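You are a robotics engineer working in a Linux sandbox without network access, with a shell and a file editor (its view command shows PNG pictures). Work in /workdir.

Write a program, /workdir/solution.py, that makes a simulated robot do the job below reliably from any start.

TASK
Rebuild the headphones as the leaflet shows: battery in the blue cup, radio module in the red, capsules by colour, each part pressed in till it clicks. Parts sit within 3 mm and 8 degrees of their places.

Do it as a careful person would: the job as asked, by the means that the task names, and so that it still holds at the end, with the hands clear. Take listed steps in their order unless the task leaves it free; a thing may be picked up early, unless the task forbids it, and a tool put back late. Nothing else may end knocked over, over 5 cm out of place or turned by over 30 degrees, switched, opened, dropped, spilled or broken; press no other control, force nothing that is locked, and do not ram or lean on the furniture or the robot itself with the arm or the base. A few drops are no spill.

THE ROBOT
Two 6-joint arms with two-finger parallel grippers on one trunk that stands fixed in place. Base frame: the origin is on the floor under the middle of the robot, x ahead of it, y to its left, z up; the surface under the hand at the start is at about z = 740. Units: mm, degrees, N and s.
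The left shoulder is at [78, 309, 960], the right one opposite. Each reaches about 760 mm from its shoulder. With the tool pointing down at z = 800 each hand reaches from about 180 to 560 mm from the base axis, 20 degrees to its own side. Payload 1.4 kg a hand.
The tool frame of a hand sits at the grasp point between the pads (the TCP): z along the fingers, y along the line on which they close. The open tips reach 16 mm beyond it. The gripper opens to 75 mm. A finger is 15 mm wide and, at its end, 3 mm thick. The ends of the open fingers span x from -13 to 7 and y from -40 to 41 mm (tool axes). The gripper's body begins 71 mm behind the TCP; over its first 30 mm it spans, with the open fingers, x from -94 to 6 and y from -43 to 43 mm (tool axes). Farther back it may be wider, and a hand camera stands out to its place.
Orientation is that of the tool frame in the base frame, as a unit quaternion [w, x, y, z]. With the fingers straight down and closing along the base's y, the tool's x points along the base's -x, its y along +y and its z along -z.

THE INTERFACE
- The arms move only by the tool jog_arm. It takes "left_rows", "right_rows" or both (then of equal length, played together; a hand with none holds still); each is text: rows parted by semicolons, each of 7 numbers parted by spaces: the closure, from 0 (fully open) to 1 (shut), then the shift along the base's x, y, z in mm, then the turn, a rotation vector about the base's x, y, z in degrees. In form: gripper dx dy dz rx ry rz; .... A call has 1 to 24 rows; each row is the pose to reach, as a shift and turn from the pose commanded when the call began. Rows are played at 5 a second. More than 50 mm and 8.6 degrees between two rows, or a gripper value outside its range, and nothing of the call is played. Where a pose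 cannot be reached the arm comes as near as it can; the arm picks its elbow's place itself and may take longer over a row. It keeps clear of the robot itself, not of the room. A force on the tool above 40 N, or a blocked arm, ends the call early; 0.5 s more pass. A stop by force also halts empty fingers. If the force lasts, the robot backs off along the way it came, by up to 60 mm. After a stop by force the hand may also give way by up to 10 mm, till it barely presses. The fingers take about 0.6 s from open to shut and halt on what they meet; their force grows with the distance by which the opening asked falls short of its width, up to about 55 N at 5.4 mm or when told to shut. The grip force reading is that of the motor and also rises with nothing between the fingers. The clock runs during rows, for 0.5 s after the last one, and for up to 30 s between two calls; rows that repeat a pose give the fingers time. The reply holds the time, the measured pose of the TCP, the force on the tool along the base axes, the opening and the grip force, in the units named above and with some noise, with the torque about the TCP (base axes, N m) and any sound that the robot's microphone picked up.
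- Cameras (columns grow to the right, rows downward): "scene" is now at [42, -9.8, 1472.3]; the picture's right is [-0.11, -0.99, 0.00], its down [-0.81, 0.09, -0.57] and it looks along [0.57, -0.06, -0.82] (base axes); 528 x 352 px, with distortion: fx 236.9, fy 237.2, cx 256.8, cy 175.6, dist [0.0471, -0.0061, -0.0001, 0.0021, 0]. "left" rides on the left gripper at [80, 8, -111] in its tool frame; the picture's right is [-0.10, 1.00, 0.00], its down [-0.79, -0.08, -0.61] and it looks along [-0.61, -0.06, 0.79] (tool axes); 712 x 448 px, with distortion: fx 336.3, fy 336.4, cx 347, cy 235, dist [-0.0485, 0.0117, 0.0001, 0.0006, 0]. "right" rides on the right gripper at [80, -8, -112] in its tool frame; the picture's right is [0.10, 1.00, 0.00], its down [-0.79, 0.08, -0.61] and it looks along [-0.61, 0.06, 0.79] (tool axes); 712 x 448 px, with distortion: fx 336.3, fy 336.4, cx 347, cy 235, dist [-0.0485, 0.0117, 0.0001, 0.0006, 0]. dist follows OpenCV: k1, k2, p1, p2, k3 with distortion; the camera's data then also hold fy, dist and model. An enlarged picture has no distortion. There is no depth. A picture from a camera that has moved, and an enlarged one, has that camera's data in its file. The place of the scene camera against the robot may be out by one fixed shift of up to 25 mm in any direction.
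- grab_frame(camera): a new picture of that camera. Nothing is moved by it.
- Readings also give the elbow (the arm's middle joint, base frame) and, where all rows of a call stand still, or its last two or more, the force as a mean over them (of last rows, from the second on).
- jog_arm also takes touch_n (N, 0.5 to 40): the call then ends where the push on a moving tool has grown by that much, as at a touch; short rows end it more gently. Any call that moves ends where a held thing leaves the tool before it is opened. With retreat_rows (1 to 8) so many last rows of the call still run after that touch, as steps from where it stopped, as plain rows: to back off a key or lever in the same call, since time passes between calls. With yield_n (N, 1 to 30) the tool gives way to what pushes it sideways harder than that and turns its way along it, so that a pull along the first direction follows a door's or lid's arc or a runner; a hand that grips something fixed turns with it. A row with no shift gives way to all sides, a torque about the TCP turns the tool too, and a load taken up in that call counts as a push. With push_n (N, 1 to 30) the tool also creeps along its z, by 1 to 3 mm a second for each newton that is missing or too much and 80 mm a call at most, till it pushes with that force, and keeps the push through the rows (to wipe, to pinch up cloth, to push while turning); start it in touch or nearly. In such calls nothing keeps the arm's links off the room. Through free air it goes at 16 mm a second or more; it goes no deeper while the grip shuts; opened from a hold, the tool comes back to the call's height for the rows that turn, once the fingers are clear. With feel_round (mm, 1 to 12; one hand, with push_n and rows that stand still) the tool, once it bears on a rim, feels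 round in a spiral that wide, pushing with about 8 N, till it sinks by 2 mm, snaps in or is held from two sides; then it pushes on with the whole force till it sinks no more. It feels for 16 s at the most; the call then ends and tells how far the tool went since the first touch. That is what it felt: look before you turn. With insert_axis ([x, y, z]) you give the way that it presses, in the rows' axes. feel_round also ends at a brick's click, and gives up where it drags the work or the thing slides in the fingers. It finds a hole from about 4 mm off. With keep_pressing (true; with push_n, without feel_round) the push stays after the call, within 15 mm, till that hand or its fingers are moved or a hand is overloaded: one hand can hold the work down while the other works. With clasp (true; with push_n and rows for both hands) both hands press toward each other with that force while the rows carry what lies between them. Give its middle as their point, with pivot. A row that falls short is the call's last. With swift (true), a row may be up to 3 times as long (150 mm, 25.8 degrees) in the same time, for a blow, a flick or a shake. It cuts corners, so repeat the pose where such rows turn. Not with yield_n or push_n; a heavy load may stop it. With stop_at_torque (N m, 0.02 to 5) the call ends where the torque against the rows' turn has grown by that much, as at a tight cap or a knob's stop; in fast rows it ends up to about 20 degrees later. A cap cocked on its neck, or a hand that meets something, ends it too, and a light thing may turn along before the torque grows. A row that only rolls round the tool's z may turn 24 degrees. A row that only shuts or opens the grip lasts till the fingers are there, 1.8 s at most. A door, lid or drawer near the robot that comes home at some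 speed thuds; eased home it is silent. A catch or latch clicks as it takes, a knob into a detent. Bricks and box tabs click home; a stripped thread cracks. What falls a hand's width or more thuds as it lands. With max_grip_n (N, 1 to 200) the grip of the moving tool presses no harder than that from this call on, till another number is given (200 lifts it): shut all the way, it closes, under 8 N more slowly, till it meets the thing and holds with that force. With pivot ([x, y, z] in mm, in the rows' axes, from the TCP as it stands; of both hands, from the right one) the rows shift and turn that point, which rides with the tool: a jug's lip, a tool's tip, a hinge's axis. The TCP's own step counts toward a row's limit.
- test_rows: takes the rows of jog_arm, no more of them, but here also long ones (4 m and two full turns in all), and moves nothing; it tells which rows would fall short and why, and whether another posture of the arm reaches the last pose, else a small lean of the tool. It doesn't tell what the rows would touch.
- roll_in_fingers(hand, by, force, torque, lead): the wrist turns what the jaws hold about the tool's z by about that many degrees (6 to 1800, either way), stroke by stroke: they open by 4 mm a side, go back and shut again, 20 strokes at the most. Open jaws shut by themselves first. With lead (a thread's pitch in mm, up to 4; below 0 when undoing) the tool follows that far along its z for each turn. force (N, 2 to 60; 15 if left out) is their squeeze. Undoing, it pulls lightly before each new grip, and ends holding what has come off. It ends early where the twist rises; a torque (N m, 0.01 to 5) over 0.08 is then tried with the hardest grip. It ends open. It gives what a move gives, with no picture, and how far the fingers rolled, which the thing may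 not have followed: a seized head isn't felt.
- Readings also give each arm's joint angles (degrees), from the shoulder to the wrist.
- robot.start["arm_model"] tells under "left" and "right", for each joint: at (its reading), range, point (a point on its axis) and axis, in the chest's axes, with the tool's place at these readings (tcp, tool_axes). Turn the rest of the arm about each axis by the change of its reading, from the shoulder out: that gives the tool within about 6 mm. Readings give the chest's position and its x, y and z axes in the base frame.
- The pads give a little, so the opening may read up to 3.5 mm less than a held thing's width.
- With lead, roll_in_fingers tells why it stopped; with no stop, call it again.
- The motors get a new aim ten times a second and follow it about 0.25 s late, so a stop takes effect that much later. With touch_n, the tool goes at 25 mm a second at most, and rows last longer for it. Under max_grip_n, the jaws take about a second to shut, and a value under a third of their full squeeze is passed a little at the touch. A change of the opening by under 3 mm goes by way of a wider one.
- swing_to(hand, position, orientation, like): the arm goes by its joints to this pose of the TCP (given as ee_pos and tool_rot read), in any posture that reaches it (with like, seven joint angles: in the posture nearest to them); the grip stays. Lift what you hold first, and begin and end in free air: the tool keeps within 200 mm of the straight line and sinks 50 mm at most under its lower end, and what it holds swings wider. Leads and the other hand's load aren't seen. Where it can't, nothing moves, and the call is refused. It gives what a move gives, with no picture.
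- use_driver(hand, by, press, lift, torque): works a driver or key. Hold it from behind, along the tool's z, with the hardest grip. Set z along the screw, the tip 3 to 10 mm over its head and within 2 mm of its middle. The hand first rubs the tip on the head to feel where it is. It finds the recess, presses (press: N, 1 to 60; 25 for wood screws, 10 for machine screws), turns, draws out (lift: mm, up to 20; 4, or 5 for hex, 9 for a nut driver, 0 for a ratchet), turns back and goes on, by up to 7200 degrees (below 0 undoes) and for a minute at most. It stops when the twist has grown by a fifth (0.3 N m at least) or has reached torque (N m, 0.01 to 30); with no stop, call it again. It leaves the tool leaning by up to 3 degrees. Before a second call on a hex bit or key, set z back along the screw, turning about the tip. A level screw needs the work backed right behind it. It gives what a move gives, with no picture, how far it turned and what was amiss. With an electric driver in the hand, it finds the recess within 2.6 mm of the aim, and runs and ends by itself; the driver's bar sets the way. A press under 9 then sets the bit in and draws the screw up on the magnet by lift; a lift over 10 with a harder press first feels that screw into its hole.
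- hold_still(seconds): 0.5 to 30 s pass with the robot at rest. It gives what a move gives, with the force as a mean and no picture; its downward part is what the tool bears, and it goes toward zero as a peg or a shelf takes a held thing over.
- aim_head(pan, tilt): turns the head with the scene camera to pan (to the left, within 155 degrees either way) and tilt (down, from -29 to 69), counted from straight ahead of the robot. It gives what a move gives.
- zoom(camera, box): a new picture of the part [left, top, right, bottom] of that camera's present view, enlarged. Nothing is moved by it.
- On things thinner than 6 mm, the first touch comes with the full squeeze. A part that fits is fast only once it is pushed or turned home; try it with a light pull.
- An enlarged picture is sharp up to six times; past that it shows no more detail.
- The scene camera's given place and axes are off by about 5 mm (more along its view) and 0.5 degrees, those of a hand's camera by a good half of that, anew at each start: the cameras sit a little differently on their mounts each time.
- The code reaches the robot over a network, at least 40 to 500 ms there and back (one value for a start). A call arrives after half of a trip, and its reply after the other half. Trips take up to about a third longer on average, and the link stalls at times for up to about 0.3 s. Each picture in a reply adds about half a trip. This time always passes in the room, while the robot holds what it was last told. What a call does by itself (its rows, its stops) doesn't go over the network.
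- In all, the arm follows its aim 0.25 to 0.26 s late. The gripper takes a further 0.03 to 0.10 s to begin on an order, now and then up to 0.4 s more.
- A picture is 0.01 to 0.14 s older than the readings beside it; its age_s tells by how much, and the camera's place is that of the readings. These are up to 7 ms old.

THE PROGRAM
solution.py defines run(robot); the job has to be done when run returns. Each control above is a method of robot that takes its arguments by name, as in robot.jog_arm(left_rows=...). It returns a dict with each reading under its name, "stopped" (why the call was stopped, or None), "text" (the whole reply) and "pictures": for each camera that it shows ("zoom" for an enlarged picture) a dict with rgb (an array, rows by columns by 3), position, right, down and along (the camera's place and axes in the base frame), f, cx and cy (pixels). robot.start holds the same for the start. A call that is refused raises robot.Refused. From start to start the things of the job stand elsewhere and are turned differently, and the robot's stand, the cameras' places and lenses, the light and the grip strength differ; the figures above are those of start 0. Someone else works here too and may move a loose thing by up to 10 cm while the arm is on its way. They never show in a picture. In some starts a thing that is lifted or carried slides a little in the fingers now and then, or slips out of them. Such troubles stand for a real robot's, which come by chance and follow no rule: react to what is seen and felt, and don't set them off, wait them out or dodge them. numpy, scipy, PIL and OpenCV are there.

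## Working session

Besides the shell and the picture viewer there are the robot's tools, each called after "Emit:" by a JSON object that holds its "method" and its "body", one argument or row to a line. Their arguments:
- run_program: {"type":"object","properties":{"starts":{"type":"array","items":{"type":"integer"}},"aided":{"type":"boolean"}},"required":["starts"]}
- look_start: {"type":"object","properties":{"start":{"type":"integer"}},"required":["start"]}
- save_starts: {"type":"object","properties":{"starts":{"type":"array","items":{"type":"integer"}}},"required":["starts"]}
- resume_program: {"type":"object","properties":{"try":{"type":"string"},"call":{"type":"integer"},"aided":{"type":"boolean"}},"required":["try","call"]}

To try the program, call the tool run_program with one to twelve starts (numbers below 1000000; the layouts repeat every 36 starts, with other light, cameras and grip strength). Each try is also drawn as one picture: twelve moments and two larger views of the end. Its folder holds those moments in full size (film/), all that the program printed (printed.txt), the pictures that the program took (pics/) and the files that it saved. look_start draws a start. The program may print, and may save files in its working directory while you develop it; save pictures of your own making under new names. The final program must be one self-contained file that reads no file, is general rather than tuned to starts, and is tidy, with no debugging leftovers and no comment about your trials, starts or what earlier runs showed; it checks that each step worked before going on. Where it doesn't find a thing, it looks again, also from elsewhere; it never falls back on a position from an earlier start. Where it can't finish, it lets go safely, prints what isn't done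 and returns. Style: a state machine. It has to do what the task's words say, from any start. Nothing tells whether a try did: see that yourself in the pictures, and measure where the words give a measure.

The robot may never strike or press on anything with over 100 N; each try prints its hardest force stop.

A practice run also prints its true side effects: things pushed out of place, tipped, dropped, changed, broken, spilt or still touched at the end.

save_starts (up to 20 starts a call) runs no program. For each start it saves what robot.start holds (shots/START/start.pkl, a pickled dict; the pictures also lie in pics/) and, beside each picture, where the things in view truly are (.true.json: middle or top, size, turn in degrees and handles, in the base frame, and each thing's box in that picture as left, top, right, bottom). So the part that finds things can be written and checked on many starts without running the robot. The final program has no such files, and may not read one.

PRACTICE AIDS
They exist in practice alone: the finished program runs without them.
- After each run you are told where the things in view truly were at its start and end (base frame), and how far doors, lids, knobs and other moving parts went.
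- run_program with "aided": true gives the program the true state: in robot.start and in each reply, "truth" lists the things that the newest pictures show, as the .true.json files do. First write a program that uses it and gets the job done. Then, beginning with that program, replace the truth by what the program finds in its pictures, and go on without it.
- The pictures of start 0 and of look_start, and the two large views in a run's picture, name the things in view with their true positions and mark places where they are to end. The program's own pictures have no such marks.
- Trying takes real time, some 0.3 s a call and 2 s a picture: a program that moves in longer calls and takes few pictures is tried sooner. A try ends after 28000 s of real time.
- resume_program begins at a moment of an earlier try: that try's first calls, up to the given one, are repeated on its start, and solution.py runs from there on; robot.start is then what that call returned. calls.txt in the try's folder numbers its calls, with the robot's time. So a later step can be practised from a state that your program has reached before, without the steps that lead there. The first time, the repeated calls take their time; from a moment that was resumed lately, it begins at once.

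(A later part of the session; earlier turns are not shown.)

Emit:
{"method": "run_program", "body": {
  "starts": [0],
  "aided": true
}}

```text
start 0: the program ran to its end; ended at 168 s after 116 calls; force stops 0; side effects: none; picture: runs/013_start0/film.png
truly, at the start (base frame, mm): bare headphone frame middle [492.0, -20.0, 753.0], turned -84.0 degrees; headphone battery middle [446.0, 140.0, 746.0], turned 76.0 degrees; radio module middle [340.0, -41.0, 746.0], turned 5.0 degrees; baffle ring middle [427.0, 242.0, 748.0], turned 85.0 degrees; blue speaker capsule middle [324.0, 166.0, 748.0], turned 100.0 degrees; ear pad middle [588.0, 228.0, 753.0], turned -101.0 degrees; baffle ring middle [302.0, -152.0, 748.0], turned 174.0 degrees; red speaker capsule middle [304.0, -260.0, 748.0], turned -129.0 degrees; ear pad middle [564.0, -249.0, 753.0], turned -158.0 degrees; headband cushion middle [289.0, 63.0, 753.0], turned 115.0 degrees; wheelhouse roof middle [445.0, -422.0, 751.0], turned -70.0 degrees; blue tape gun middle [464.0, 399.0, 769.0], turned 10.0 degrees; brown carton right bottom flap middle [360.0, 610.0, 744.0], turned to -0.0 degrees (shut 90.0, open 0.0); brown carton back bottom flap middle [356.0, 640.0, 751.0], turned to 0.0 degrees (shut 90.0, open 0.0); wheelhouse middle [430.0, -495.0, 755.0], turned -105.0 degrees; brown carton right wall middle [440.0, 610.0, 744.0], turned to 2.0 degrees (shut 90.0, open 0.0)
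truly, at the end (base frame, mm): bare headphone frame middle [492.0, -20.0, 753.0], turned -84.0 degrees; headphone battery middle [430.0, 37.0, 751.0], turned 95.0 degrees; radio module middle [444.0, -92.0, 753.0], turned 93.0 degrees; baffle ring middle [427.0, 242.0, 748.0], turned 85.0 degrees; blue speaker capsule middle [324.0, 166.0, 748.0], turned 100.0 degrees; ear pad middle [588.0, 228.0, 753.0], turned -101.0 degrees; baffle ring middle [302.0, -152.0, 748.0], turned 174.0 degrees; red speaker capsule middle [304.0, -260.0, 748.0], turned -129.0 degrees; ear pad middle [564.0, -249.0, 753.0], turned -158.0 degrees; headband cushion middle [289.0, 63.0, 753.0], turned 115.0 degrees; brown carton right bottom flap middle [360.0, 610.0, 744.0], turned to -0.0 degrees (shut 90.0, open 0.0); brown carton back bottom flap middle [356.0, 640.0, 751.0], turned to 0.0 degrees (shut 90.0, open 0.0); brown carton right wall middle [440.0, 610.0, 744.0], turned to 2.0 degrees (shut 90.0, open 0.0); brown carton back wall middle [440.0, 640.0, 751.0], turned to 178.0 degrees (shut 90.0, open 0.0); blue tape gun middle [464.0, 399.0, 769.0], turned 10.0 degrees; headphone leaflet middle [766.0, -40.0, 873.0], turned -88.0 degrees
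truly, parts that move: brown carton right bottom flap turns from 90 (shut) to 0 (open) degrees: -0 at the start, -0 to -0 on the way, -0 at the end; brown carton back bottom flap turns from 90 (shut) to 0 (open) degrees: 0 at the start, 0 to 0 on the way, 0 at the end; brown carton right wall turns from 90 (shut) to 0 (open) degrees: 2 at the start, 2 to 2 on the way, 2 at the end; brown carton back wall turns from 90 (shut) to 0 (open) degrees: 178 at the start, 178 to 178 on the way, 178 at the end; brown carton front bottom flap turns from 90 (shut) to 0 (open) degrees: 0 at the start, 0 to 0 on the way, 0 at the end
```

```bash
cd /workdir; sed -n '/STATE calibrate/,$p' runs/013_start0/log.txt | cut -c1-190 | head -150
```

```text
STATE calibrate real 15
  #9 t20 l n24 [0.00 177.3 -488.9 -85.0 1.2 -16.6 -80.8]  [424.0, 31.3, 857.6] F [-1.7, 1.5, -0.9] o 74.9  
  #10 t21 l n4 [0.00 0.0 0.0 -9.5 -0.0 -0.0 0.0]  [426.2, 30.4, 850.6] F [-0.3, -0.2, 2.0] o 74.9  
  #11 grab_frame left
    mount True [ 5.34 -0.48 -4.41  0.06 -0.    0.08]
    confirm frame True share 0.86 n 321 chi 4 [ 24.2 -11.4   8.8   0.9  -3.6  -1.4] at [435.9 -18.8 740. ] -84.6
    confirm radio module True share 0.79 n 57 chi 0 [-0.   0.  -0.1  0.  -0.   0.1] at [340.3 -33.8 740. ] 4.8
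  #12 t26 l n16 [0.00 -26.0 -71.3 6.0 -3.9 0.9 43.0]  [400.7, -41.6, 856.6] F [0.2, -0.6, 0.6] o 74.9  
  #13 grab_frame left
    confirm frame True share 0.83 n 343 chi 3 [ 0.8  1.8  0.4 -0.1  0.1  0.1] at [436.3 -19.8 740. ] -84.4
    confirm battery True share 1.00 n 72 chi 0 [-0.   0.1  0.1  0.  -0.   0.1] at [446.6 146.5 740. ] 76.4
    confirm ear pad True share 0.96 n 54 chi 1 [ 0.2 -0.3  0.4  0.1 -0.  -0. ] at [ 564.5 -243.7  740. ] 6.8
    confirm ear pad True share 0.97 n 35 chi 3 [-0.2  0.4  0.7 -0.  -0.   0. ] at [590.4 235.1 740. ] 3.4
  #14 t32 l n24 [0.00 63.1 80.5 -0.1 2.3 -6.6 -90.0]  [462.3, 38.9, 853.7] F [-5.6, 2.7, -0.6] o 74.9  
  #15 grab_frame left
    confirm frame True share 0.90 n 381 chi 8 [ 1.3  1.8 -0.6 -0.1 -0.6 -0.1] at [436.2 -21.9 740. ] -84.4
    confirm radio module True share 0.75 n 54 chi 3 [-0.5  0.2  0.3 -0.   0.   0.1] at [340.4 -37.1 740. ] 4.8
    confirm baffle ring False share 0.66 n 41 chi -1 [-0.   0.1 -0.  -0.1  0.   0. ] at [ 301.9 -147.6  740. ] 1.7
    confirm ear pad True share 0.91 n 31 chi 0 [-0.3 -0.1  0.1 -0.  -0.  -0. ] at [ 563.7 -246.3  740. ] 6.2
    confirm cushion True share 1.00 n 46 chi 1 [-0.1 -0.4  0.1  0.   0.  -0. ] at [290.   68.1 740. ] -65.0
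  #16 t37 l n24 [0.00 -193.6 474.3 84.2 3.9 18.8 120.9]  [271.1, 515.0, 935.9] F [2.3, 1.5, -0.2] o 74.9  
  #17 t39 l n5 [0.00 -20.0 6.7 1.0 -0.6 0.5 5.8]  [250.5, 523.1, 936.5] F [1.6, 1.0, 0.8] o 74.9  
  #18 t44 r n24 [0.00 182.5 469.7 -83.5 -0.5 -5.6 78.9]  [432.7, -50.5, 860.0] F [-2.4, -2.3, -0.3] o 75.0  
  #19 t46 r n2 [0.00 0.0 0.0 0.0 0.0 0.0 0.0]  [432.7, -50.5, 860.0] F [-2.9, -3.1, -0.2] o 75.0  
  #20 grab_frame right
    mount True [-1.52  2.03  3.95 -0.14  0.05  0.2 ]
    confirm frame True share 0.83 n 333 chi 2 [-7.6  3.4  2.6  2.5  1.1  2.3] at [433.3 -22.6 740. ] -84.6
    confirm battery True share 0.91 n 43 chi 1 [ 0.3  0.   0.5  0.   0.  -0. ] at [444.  143.5 740. ] 76.3
    confirm baffle ring True share 0.97 n 108 chi 1 [ 0.1 -0.  -0.   0.2  0.   0. ] at [425.6 245.6 740. ] -0.3
    confirm blue capsule True share 0.87 n 95 chi 1 [-0.1  0.   0.2  0.2 -0.   0. ] at [321.8 169.4 740. ] 2.3
    confirm cushion True share 0.96 n 52 chi 2 [-0.2 -0.1  0.3 -0.  -0.1 -0. ] at [287.   67.3 740. ] -65.0
  #21 t50 r n15 [0.00 34.9 -16.4 2.6 0.3 -3.0 47.5]  [466.0, -67.4, 855.4] F [2.1, 1.9, 0.6] o 75.0  
  #22 grab_frame right
    confirm frame True share 0.80 n 307 chi 1 [0.1 0.6 0.4 0.  0.1 0.1] at [433.8 -22.6 740. ] -84.6
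    confirm battery True share 0.86 n 62 chi 2 [ 0.   0.5  0.3 -0.   0.1  0.1] at [444.5 143.7 740. ] 76.2
    confirm radio module True share 0.76 n 55 chi 6 [-0.6  0.2  0.5 -0.   0.1 -0. ] at [337.9 -37.4 740. ] 4.7
    confirm baffle ring False share 0.61 n 51 chi -1 [ 0.1  0.1  0.2 -0.2 -0.   0. ] at [427.  245.9 740. ] -0.4
    confirm ear pad True share 0.75 n 27 chi 1 [ 0.   0.2  0.5 -0.1 -0.1  0. ] at [589.3 231.5 740. ] 3.4
    confirm cushion False share 0.54 n 39 chi -1 [-0.2 -0.1  0.3 -0.1 -0.1  0. ] at [287.6  67.8 740. ] -65.1
  #23 t56 r n23 [0.00 -45.7 63.1 0.4 3.8 3.0 -89.9]  [421.5, -5.6, 858.0] F [2.7, 1.8, 0.6] o 75.0  
  #24 grab_frame right
    confirm frame True share 0.84 n 350 chi 4 [ 1.3  1.1  0.1  0.3 -0.1  0. ] at [433.8 -22.6 740. ] -84.8
    confirm battery True share 1.00 n 72 chi 1 [ 0.2 -0.2  0.3  0.  -0.1 -0.2] at [445.  143.6 740. ] 76.0
    confirm ear pad True share 0.97 n 32 chi 2 [ 0.1 -0.2  0.7 -0.  -0.  -0. ] at [ 560.3 -247.5  740. ] 5.8
    confirm ear pad True share 1.00 n 59 chi 3 [ 0.1  0.3  0.8  0.1 -0.1  0. ] at [589.4 231.7 740. ] 3.8
STATE plan real 59
STATE approach real 59 left battery 22 pitch 0 blue 
  #25 t62 r n24 [0.00 -150.3 -514.6 78.8 0.1 4.3 -32.3]  [272.5, -516.8, 937.0] F [-3.1, 2.0, -0.1] o 75.0  
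  #26 t63 r n5 [0.00 -21.0 -8.4 1.2 0.1 0.2 -1.5]  [251.8, -526.0, 938.2] F [0.5, -1.1, 0.6] o 75.0  
  #27 t69 l n24 [0.47 196.9 -386.5 -84.6 4.4 -3.8 -148.7]  [447.8, 133.8, 853.1] F [0.2, -0.7, 0.6] o 40.0  
  #28 t70 l n4 [0.47 0.0 0.0 -45.6 0.0 0.0 -0.0]  [449.7, 133.7, 811.2] F [-0.1, 0.4, 0.7] o 40.0  
  #29 grab_frame left
    confirm battery True share 1.00 n 72 chi 2 [-0.7  0.7  0.8 -0.1  0.   0.2] at [444.3 143.  740. ] 76.2
    confirm frame True share 0.84 n 161 chi 3 [-0.3  0.  -0.6 -0.1 -0.   0.1] at [433.4 -23.4 739.9] -84.6
    confirm blue capsule True share 0.99 n 111 chi 5 [ 0.3  0.2 -0.9 -0.1 -0.1  0. ] at [322.2 169.6 740. ] 2.5
    confirm cushion False share 0.64 n 25 chi -1 [ 0.  -0.5  0.9 -0.1  0.2  0.1] at [286.9  67.4 740. ] -65.1
  #30 t72 l n3 [0.47 -1.0 -0.9 -21.8 -0.0 -0.1 0.1]  [447.3, 133.5, 789.5] F [-1.9, 1.8, 2.7] o 40.0  
  #31 grab_frame left
    confirm battery True share 0.96 n 69 chi 4 [-0.5 -0.2  0.2  0.  -0.1 -0. ] at [444.2 142.7 740. ] 76.2
    confirm frame True share 0.81 n 124 chi 3 [-0.1 -0.3 -0.3 -0.2 -0.  -0.1] at [433.3 -23.3 739.9] -84.6
    confirm blue capsule True share 0.99 n 111 chi 4 [ 0.1 -0.2 -0.5 -0.  -0.1 -0. ] at [321.8 169.2 740. ] 2.5
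    confirm cushion False share 0.22 n 7 chi -1 [ 0.1 -0.1  0.3 -0.   0.1  0. ] at [286.6  67.  740. ] -65.0
STATE grasp real 73
  #32 t74 l n5 [0.47 -3.2 -3.1 -21.3 0.2 0.2 -0.0]  [443.8, 130.4, 768.6] F [-0.4, 0.4, 1.5] o 40.0  
  #33 t75 l n3 [0.47 1.4 0.1 -6.3 0.2 0.4 -0.2]  [443.3, 130.2, 760.3] F [-2.1, 1.2, 1.8] o 40.0  
  #34 t76 l n2 [0.47 1.9 0.2 1.9 -0.2 -0.4 -0.3]  [445.5, 129.8, 760.6] F [1.7, 0.2, -0.5] o 40.0  
  #35 t77 l n1 [0.47 -0.1 1.0 1.7 -0.0 -0.1 0.0]  [445.8, 130.7, 760.6] F [2.5, -1.5, -1.3] o 40.0  
  #36 t78 l n1 [0.47 -0.0 1.0 1.7 -0.0 -0.1 0.2]  [445.1, 132.0, 760.9] F [0.4, -0.7, -1.3] o 40.0  
  #37 t79 l n3 [1.00 0.0 0.0 0.0 0.0 0.0 0.0]  [444.5, 132.1, 761.3] F [0.0, 0.6, -0.2] o 21.0  
STATE carry real 79
  #38 t81 l n4 [1.00 -1.4 -0.1 18.1 -0.0 0.3 -0.0]  [441.4, 134.5, 777.8] F [-4.6, 2.4, 0.4] o 21.0  
  #39 grab_frame left
    held True share 1.00 n 34 change [-0.8 -0.3  0.1  0.1  0.4 -0.7] vs nominal [-0.6 -0.3 -0.8  0.1  0.4 -0.7]
  #40 t84 l n13 [1.00 -16.4 -103.4 24.7 -1.2 1.5 18.6]  [430.4, 29.0, 806.4] F [-1.6, 1.8, 0.3] o 21.0  
STATE align real 86
  #41 grab_frame left
    held True share 0.91 n 31 change [-0.4 -0.2  0.6 -0.2  1.7 -0.3] vs nominal [-1.  -0.5 -0.2 -0.1  2.1 -1.1]
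    confirm frame True share 0.87 n 226 chi 11 [ 1.6 -1.2 -0.  -0.1 -0.3 -0. ] at [432.4 -22.8 739.9] -84.7
    confirm radio module True share 0.75 n 54 chi 5 [-0.5 -0.   0.4 -0.   0.   0.1] at [336.1 -37.7 740. ] 4.7
    confirm cushion True share 1.00 n 59 chi 2 [-0.  -0.4  0.   0.  -0.1 -0.1] at [285.9  67.7 740. ] -65.2
  #42 t86 l n5 [1.00 -3.9 -2.1 -29.4 -1.7 0.3 -0.3]  [426.8, 27.5, 780.7] F [0.2, -1.0, 2.3] o 21.0  
  #43 t87 l n2 [1.00 -0.7 -0.9 -3.3 -0.3 0.4 -0.7]  [424.2, 25.4, 775.7] F [-5.2, 2.6, 0.6] o 21.0  
  #44 t88 l n2 [1.00 1.9 1.0 1.8 0.0 -0.2 0.1]  [425.4, 27.2, 776.2] F [3.1, -2.7, -2.1] o 21.0  
  #45 t89 l n1 [1.00 1.9 0.9 1.3 0.0 -0.2 0.4]  [425.9, 27.7, 776.5] F [-1.4, 0.4, -1.1] o 21.0  
  #46 t90 l n1 [1.00 1.4 0.4 1.0 0.0 -0.1 0.0]  [427.1, 28.3, 778.0] F [-1.4, 2.0, 0.2] o 21.0  
  #47 grab_frame left
    held True share 0.94 n 32 change [-0.1 -0.  -0.3 -0.2 -1.5  0.3] vs nominal [-1.1 -0.6 -0.5 -0.4  0.6 -0.8]
    confirm frame False share 0.79 n 192 chi 42 [-1.5  1.6 -0.4 -0.  -0.3  0.1] at [432.4 -22.9 739.9] -84.7
    search frame True at [433.9 -21.  740. ] -84.5 cpu 0.6
    confirm radio module True share 0.72 n 43 chi 13 [ 0.7  0.5 -0.8 -0.  -0.   0. ] at [336.1 -37.6 740. ] 4.7
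    confirm cushion True share 0.98 n 45 chi 4 [-0.5  0.2 -0.1 -0.  -0.2 -0.1] at [285.8  67.7 740. ] -65.1
  #48 t92 l n1 [1.00 0.9 -0.7 -1.3 1.7 -0.0 0.5]  [429.6, 26.9, 778.2] F [-7.0, 7.1, 1.5] o 21.0  
  #49 t93 l n2 [1.00 -2.1 1.1 -1.6 0.4 0.4 -0.0]  [429.3, 28.5, 776.3] F [0.1, 0.9, -0.7] o 21.0  
  #50 t94 l n1 [1.00 -1.5 0.1 0.1 -0.1 0.1 -0.1]  [427.1, 28.5, 774.7] F [2.9, -1.0, 0.3] o 21.0  
  #51 t95 l n1 [1.00 0.3 -0.5 1.6 -0.3 -0.1 -0.2]  [426.7, 28.8, 774.7] F [-0.6, 1.4, -0.4] o 21.0  
  #52 t96 l n1 [1.00 0.7 -0.8 1.6 -0.3 -0.1 -0.2]  [427.2, 27.5, 774.9] F [7.8, -6.7, -1.8] o 21.0  
  #53 grab_frame left
    held True share 0.91 n 31 change [ 0.1 -0.2  0.1  0.   0.1 -0.1] vs nominal [-1.  -0.7 -0.4 -0.3  0.7 -0.9]
    confirm frame False share 0.78 n 181 chi 60 [ 1.9 -0.9  0.8  0.1  0.1 -0.1] at [433.6 -21.6 740. ] -84.3
    search frame True at [433. -24. 740.] -84.5 cpu 0.6
    confirm radio module True share 0.78 n 42 chi 19 [-0.2 -0.9  0.8  0.1  0.   0.1] at [336.5 -37.8 740. ] 4.8
    confirm cushion True share 1.00 n 44 chi 6 [ 0.4 -0.2  0.3  0.  -0.1 -0.1] at [286.   67.4 740. ] -65.1
  #54 t97 l n1 [1.00 0.3 -2.9 2.7 -0.1 -0.2 0.2]  [427.2, 27.1, 776.4] F [-0.8, 2.1, -1.0] o 21.0  
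  #55 t98 l n1 [1.00 -0.2 -1.4 0.8 -0.1 -0.1 -0.0]  [428.2, 24.5, 779.1] F [-3.0, 2.8, -0.9] o 21.0  
  #56 t99 l n1 [1.00 -1.2 1.3 -1.8 0.1 0.2 -0.0]  [426.7, 25.5, 777.6] F [2.6, -2.4, -0.2] o 21.0  
  #57 grab_frame left
    held True share 0.94 n 32 change [-0.1  0.2 -0.2  0.1 -0.8  0.2] vs nominal [-1.1 -0.5 -0.6 -0.3 -0.1 -0.7]
    confirm frame True share 0.81 n 192 chi 1 [-0.2 -0.1 -0.   0.1 -0.1 -0. ] at [433.1 -23.2 740. ] -84.6
    confirm radio module True share 0.72 n 42 chi 1 [-0.2 -0.1  0.2  0.  -0.  -0. ] at [336.4 -37.8 740. ] 4.8
    confirm cushion True share 1.00 n 46 chi 0 [ 0.   0.   0.1  0.  -0.1 -0.1] at [286.   67.5 740. ] -65.2
STATE insert real 110
  #58 t100 l n1 [1.00 0.3 -0.4 -2.0 0.0 0.0 0.0]  [426.8, 25.2, 777.2] F [-1.0, 0.7, 0.3] o 21.0  
        rest [ -0.1   0.4 -10.1   0.9   0.1   0.1] lag [ 0.8  1.1 -0.3]
  #59 t101 l n1 [1.00 -0.1 0.3 -2.0 0.0 0.0 0.0]  [427.5, 24.6, 776.8] F [-0.5, 0.9, 0.2] o 21.0  
        rest [-0.8  1.  -9.7  0.9  0.2  0.1] lag [1.5 0.3 1.3]
  #60 t102 l n1 [1.00 -0.5 0.6 -2.0 0.0 0.0 0.0]  [426.5, 25.7, 774.4] F [1.7, -0.5, 0.5] o 21.0  
        rest [ 0.4  0.1 -7.3  1.   0.2  0.2] lag [1.  0.7 0.9]
  #61 t103 l n1 [1.00 0.2 0.0 -2.0 0.0 0.0 0.0]  [426.6, 25.8, 773.6] F [0.7, 1.7, 0.4] o 21.0  
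        rest [ 0.3  0.  -6.5  1.   0.2  0.2] lag [0.9 0.8 2.1]
  #62 t104 l n1 [1.00 0.2 0.0 -2.0 0.0 0.0 0.0]  [427.5, 25.1, 772.2] F [0.3, 0.6, 0.3] o 21.0  
        rest [-0.5  0.8 -5.   1.2  0.4  0.2] lag [1.6 0.1 2.7]
  #63 t105 l n1 [1.00 -0.3 0.5 -2.0 0.0 0.0 0.0]  [428.1, 25.0, 771.6] F [0.3, -0.3, 1.1] o 21.0  
        rest [-0.9  1.1 -4.4  1.3  0.5  0.2] lag [ 2.5 -0.5  4.1]
  #64 t105 l n1 [1.00 -0.5 0.7 -2.0 0.0 0.0 0.0]  [426.8, 25.6, 767.9] F [-2.1, 1.0, 1.1] o 21.0  
        rest [ 0.2  0.1 -0.8  1.1  0.4  0.2] lag [ 1.7 -0.6  2.4]
  #65 t106 l n1 [1.00 0.1 0.1 -2.0 0.0 0.0 0.0]  [427.1, 25.5, 767.6] F [4.5, -3.0, 0.9] o 21.0  
        rest [-0.   0.3 -0.5  1.3  0.5  0.2] lag [ 1.9 -0.8  4.1]
  #66 t107 l n1 [1.00 -0.0 0.2 -2.0 0.0 0.0 0.0]  [426.9, 25.7, 766.8] F [-2.1, 0.8, 1.6] o 21.0  
        rest [0.2 0.2 0.3 1.2 0.4 0.1] lag [ 1.7 -0.8  5.3]
  #67 t108 l n1 [1.00 0.0 0.0 -2.0 0.0 0.0 0.0]  [427.2, 26.1, 766.5] F [-0.2, 0.4, 2.3] o 21.0  
        rest [0.2 0.2 0.6 1.2 0.4 0.1] lag [ 2.  -0.4  7. ]
  #68 t109 l n1 [1.00 0.0 0.0 -2.0 0.0 0.0 0.0]  [427.1, 25.8, 766.0] F [-1.2, 0.0, 2.7] o 21.0  ['heard: snap']
        rest [0.1 0.2 1.1 1.2 0.4 0.2] lag [ 1.9 -0.7  8.5]
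  #69 t110 l n1 [1.00 0.0 0.0 -2.0 0.0 0.0 0.0]  [427.2, 25.7, 765.9] F [0.4, -1.2, 3.5] o 21.0  
        rest [-0.2  0.   1.2  1.1  0.5  0.2] lag [ 2.  -0.8 10.4]
  #70 t111 l n1 [1.00 0.0 0.0 -2.0 0.0 0.0 0.0]  [427.8, 26.4, 765.9] F [6.3, -5.1, 4.0] o 21.0  
        rest [-0.   0.4  1.2  1.3  0.5  0.2] lag [ 2.6 -0.1 12.4]
  #71 t112 l n1 [1.00 0.0 0.0 -2.0 0.0 0.0 0.0]  [427.1, 25.9, 765.6] F [-0.7, 0.3, 5.2] o 21.0  
        rest [-0.1 -0.1  1.5  1.1  0.5  0.2] lag [ 1.9 -0.6 14.1]
  #72 t112 l n1 [1.00 0.0 0.0 -2.0 0.0 0.0 0.0]  [427.8, 26.3, 765.9] F [5.3, -6.0, 5.0] o 21.0  
        rest [-0.3  0.1  1.2  1.1  0.5  0.1] lag [ 2.6 -0.2 16.4]
  #73 t113 l n1 [1.00 0.0 0.0 -2.0 0.0 0.0 0.0]  [427.3, 26.0, 765.1] F [-2.2, 2.0, 6.2] o 21.0  
        rest [-0.1 -0.1  2.   1.1  0.5  0.2] lag [ 2.1 -0.5 17.6]
  #74 t114 l n1 [1.00 0.0 0.0 -2.0 0.0 0.0 0.0]  [427.2, 25.8, 765.0] F [-1.7, 0.6, 6.9] o 21.0  
        rest [-0.2 -0.   2.1  1.1  0.5  0.2] lag [ 2.  -0.7 19.5]
  #75 t115 l n1 [1.00 0.0 0.0 0.0 0.0 0.0 0.0]  [427.2, 25.7, 765.1] F [-0.3, 0.1, 7.2] o 21.0  
  #76 t117 l n3 [0.56 0.0 0.0 0.0 0.0 0.0 0.0]  [427.2, 25.5, 761.4] F [-0.5, -0.2, 4.9] o 33.1  
  #77 t118 l n5 [0.56 0.0 0.7 41.5 -0.1 0.1 -0.0]  [423.8, 28.0, 783.3] F [-6.4, 4.8, 0.0] o 32.9  
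STATE inspect real 135
  #78 grab_frame left
```

```bash
cd /workdir; sed -n '/#78 grab/,$p' runs/013_start0/log.txt | cut -c1-170 | grep -v "confirm [^fr]\|confirm red"
```

```text
  #78 grab_frame left
    confirm frame True share 0.88 n 240 chi 2 [-1.1  0.5 -0.4 -0.  -0.  -0.1] at [433.5 -22.  740. ] -84.6
    TRUTH bare headphone frame [492.0, -20.0, 753.0] -84.0 0 [740.0, 766.0] [ 0. 56. 13.]
    TRUTH headphone battery [430.0, 37.0, 751.0] 95.0 0 [744.0, 757.0] [-63.2   0.3  11. ]
STATE plan real 136
STATE approach real 136 right radio module 22 pitch 0 red 
  #79 t124 l n24 [0.56 -133.5 477.8 133.1 -0.0 2.9 117.6]  [293.7, 505.6, 921.0] F [1.5, 1.4, 0.9] o 32.9  
  #80 t126 l n6 [0.56 -44.0 20.3 2.8 -0.2 0.1 13.1]  [248.7, 526.0, 922.3] F [1.8, 0.3, 1.1] o 32.9  
  #81 t132 r n24 [0.47 88.8 493.6 -109.4 1.5 -0.2 49.4]  [335.7, -31.2, 833.1] F [0.3, -0.2, 1.8] o 40.1  
  #82 t133 r n3 [0.47 0.0 0.0 -24.3 0.0 0.0 -0.0]  [337.7, -29.9, 809.7] F [0.4, 0.2, 0.8] o 40.1  
  #83 grab_frame right
    confirm radio module True share 0.90 n 65 chi 1 [ 0.4 -0.6 -1.  -0.1  0.  -0.1] at [337.  -37.9 740. ] 4.8
    confirm frame True share 0.90 n 125 chi 7 [ 0.9 -0.7  0.9  0.2  0.1 -0.2] at [433.8 -22.7 740. ] -84.6
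  #84 t135 r n3 [0.47 -0.7 0.3 -21.7 0.1 0.1 0.1]  [336.9, -30.9, 786.9] F [-1.0, 0.6, 1.1] o 40.1  
  #85 grab_frame right
    confirm radio module True share 0.92 n 66 chi 2 [-0.3  0.2 -0.3 -0.  -0.   0.1] at [336.8 -38.6 740. ] 4.9
    confirm frame True share 0.85 n 71 chi 0 [ 0.1 -0.1  0.1  0.1  0.1 -0. ] at [433.5 -23.5 740. ] -84.7
STATE grasp real 152
  #86 t136 r n4 [0.47 0.7 -1.2 -18.8 -0.3 0.3 0.1]  [338.0, -32.5, 768.3] F [0.1, -0.8, 1.9] o 40.1  
  #87 t138 r n3 [0.47 0.4 -0.2 -6.5 0.2 -0.3 -0.3]  [339.2, -31.7, 763.1] F [-0.2, 1.0, 0.8] o 40.1  
  #88 t138 r n1 [0.47 -0.7 -0.9 -1.2 -0.1 0.2 -0.1]  [338.5, -32.6, 760.8] F [0.4, 1.3, 0.6] o 40.1  
  #89 t139 r n1 [0.47 -0.0 0.0 1.1 -0.1 0.2 -0.1]  [337.2, -33.8, 761.0] F [-1.2, -0.3, 0.0] o 40.1  
  #90 t140 r n1 [0.47 1.2 1.2 0.8 0.2 -0.2 0.1]  [338.8, -32.5, 761.9] F [-1.5, -0.5, 1.2] o 40.1  
  #91 t142 r n3 [1.00 0.0 0.0 0.0 0.0 0.0 0.0]  [339.3, -32.2, 761.7] F [-0.3, -0.4, -0.1] o 20.9  
STATE carry real 158
  #92 t143 r n4 [1.00 -0.3 0.7 21.4 0.4 -0.2 0.1]  [338.9, -33.7, 779.1] F [4.9, 5.1, -2.2] o 20.9  
  #93 grab_frame right
    held True share 0.76 n 29 change [ 0.7  0.4  0.8  0.2  0.3 -0.2] vs nominal [ 1.6  0.4  0.6  0.2  0.3 -0.2]
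  #94 t149 r n24 [1.00 105.9 -46.1 25.2 -3.5 -3.2 90.2]  [444.6, -78.6, 805.3] F [2.1, 1.9, -0.5] o 20.9  
STATE align real 166
  #95 grab_frame right
    held True share 0.82 n 31 change [-2.2  0.3  3.8 -1.2  0.3 -0.3] vs nominal [-0.6  0.7  4.4 -1.1  0.6 -0.5]
    confirm frame True share 0.70 n 197 chi 3 [-0.5 -0.5  0.2  0.  -0.1 -0.3] at [433.3 -23.2 740. ] -84.8
  #96 t150 r n4 [1.00 -0.9 -2.1 -23.5 0.4 -1.5 -0.4]  [443.3, -77.9, 786.1] F [6.5, 3.3, -1.5] o 20.9  
  #97 t152 r n2 [1.00 0.3 -0.6 -4.0 -0.2 0.3 -0.1]  [444.1, -79.7, 782.5] F [-1.0, -1.4, 1.3] o 20.9  
  #98 grab_frame right
    held True share 0.82 n 31 change [-0.2 -0.1  0.1  0.1  0.9  0.1] vs nominal [-0.8  0.6  4.5 -1.   1.5 -0.4]
    confirm frame True share 0.70 n 182 chi 4 [ 0.  -0.3 -0.4 -0.  -0.1 -0.2] at [433.3 -23.2 740. ] -84.8
STATE insert real 173
  #99 t153 r n1 [1.00 -0.4 -0.5 -2.0 0.0 0.0 0.0]  [443.9, -79.7, 779.8] F [-1.3, 0.4, 1.1] o 20.9  
        rest [-0.3  0.  -7.9  0.7  0.2  0.1] lag [-0.2  1.9  2.4]
  #100 t154 r n1 [1.00 -0.2 0.0 -2.0 0.0 0.0 0.0]  [444.1, -79.0, 778.5] F [3.8, 1.6, -0.3] o 20.9  
        rest [-0.6 -0.3 -6.6  0.6  0.3  0.2] lag [0.2 2.6 3.1]
  #101 t154 r n1 [1.00 -0.4 -0.2 -2.0 0.0 0.0 0.0]  [444.8, -79.0, 777.3] F [-0.1, 0.3, 0.8] o 20.9  
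        rest [-1.1 -0.7 -5.3  0.5  0.4  0.1] lag [1.3 2.8 3.9]
  #102 t155 r n1 [1.00 -0.7 -0.4 -2.0 0.0 0.0 0.0]  [444.2, -79.4, 774.1] F [0.7, 0.3, 0.9] o 20.9  
        rest [-0.5 -0.3 -2.1  0.5  0.4  0.1] lag [1.3 2.9 2.7]
  #103 t156 r n1 [1.00 -0.3 -0.2 -2.0 0.0 0.0 0.0]  [444.6, -79.5, 773.6] F [3.0, 3.0, 0.6] o 20.9  
        rest [-0.8 -0.3 -1.6  0.5  0.5  0.1] lag [2.  3.  4.2]
  #104 t157 r n1 [1.00 -0.5 -0.2 -2.0 0.0 0.0 0.0]  [443.1, -80.5, 771.4] F [1.2, 0.3, 1.7] o 20.9  
        rest [0.6 0.8 0.5 0.6 0.5 0.1] lag [1.  2.1 4. ]
  #105 t158 r n1 [1.00 0.4 0.5 -2.0 0.0 0.0 0.0]  [443.0, -80.2, 771.2] F [0.4, -0.5, 3.3] o 20.9  
        rest [0.6 0.8 0.7 0.6 0.5 0.2] lag [0.6 1.9 5.8]
  #106 t159 r n1 [1.00 0.0 0.0 -2.0 0.0 0.0 0.0]  [443.4, -81.0, 771.0] F [-4.9, -2.8, 3.1] o 20.9  
        rest [0.6 0.8 0.9 0.6 0.5 0.1] lag [1.  1.1 7.6]
  #107 t160 r n1 [1.00 0.0 0.0 -2.0 0.0 0.0 0.0]  [443.4, -80.7, 771.0] F [0.5, 0.8, 3.6] o 20.9  
        rest [0.5 0.8 1.  0.6 0.5 0.1] lag [1.  1.4 9.6]
  #108 t160 r n1 [1.00 0.0 0.0 -2.0 0.0 0.0 0.0]  [443.1, -80.6, 770.5] F [-2.0, -1.9, 4.9] o 20.9  
        rest [0.4 1.2 1.4 0.7 0.5 0.2] lag [ 0.7  1.5 11.1]
  #109 t161 r n1 [1.00 0.0 0.0 -2.0 0.0 0.0 0.0]  [443.5, -81.1, 770.5] F [-0.6, 0.5, 3.7] o 20.9  
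        rest [0.4 1.1 1.5 0.6 0.5 0.2] lag [ 1.1  1.  13.1]
  #110 t162 r n1 [1.00 0.0 0.0 -2.0 0.0 0.0 0.0]  [443.8, -80.9, 770.1] F [-2.3, -0.5, 4.5] o 20.9  
        rest [-0.   1.2  1.9  0.7  0.6  0.2] lag [ 1.4  1.2 14.7]
  #111 t163 r n1 [1.00 0.0 0.0 -2.0 0.0 0.0 0.0]  [444.0, -81.1, 770.0] F [-1.7, -1.0, 6.5] o 20.9  
        rest [-0.3  1.5  2.   0.9  0.6  0.2] lag [ 1.6  1.  16.6]
  #112 t164 r n1 [1.00 0.0 0.0 -2.0 0.0 0.0 0.0]  [444.2, -81.2, 769.7] F [-1.4, -1.4, 8.4] o 20.9  
        rest [-0.6  1.7  2.3  1.   0.7  0.2] lag [ 1.8  0.9 18.3]
  #113 t165 r n1 [1.00 0.0 0.0 0.0 0.0 0.0 0.0]  [444.6, -81.4, 770.1] F [-0.7, -0.4, 7.1] o 20.9  
  #114 t166 r n3 [0.56 0.0 0.0 0.0 0.0 0.0 0.0]  [442.9, -82.4, 761.9] F [-2.0, -0.8, 4.0] o 33.0  
  #115 t168 r n4 [0.56 -1.4 -1.6 37.2 -0.4 0.5 0.1]  [439.7, -85.4, 784.5] F [-4.1, -2.8, -0.4] o 33.0  
STATE inspect real 192
  #116 grab_frame right
    confirm frame True share 0.73 n 204 chi 0 [-0.3 -0.4  0.2  0.   0.1 -0.1] at [432.9 -22.9 740. ] -84.9
    TRUTH bare headphone frame [492.0, -20.0, 753.0] -84.0 0 [740.0, 766.0] [ 0. 56. 13.]
    TRUTH headphone battery [430.0, 37.0, 751.0] 95.0 0 [744.0, 757.0] [-63.2   0.3  11. ]
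    TRUTH radio module [444.0, -92.0, 753.0] 93.0 8 [744.0, 762.0] [66.6  0.7 13. ]
END real 194 cpu 10
```

```bash
cd /workdir; python3 - <<'EOF'
import cv2,numpy as np
ims=[cv2.resize(cv2.imread(f'runs/013_start0/ov/{n:04d}.jpg')[130:370,200:520],None,fx=2,fy=2,interpolation=cv2.INTER_CUBIC) for n in (39,47,93,98)]
cv2.imwrite('a.png',np.vstack([np.hstack(ims[:2]),np.hstack(ims[2:])]))
EOF
```

```text
(no output)
```

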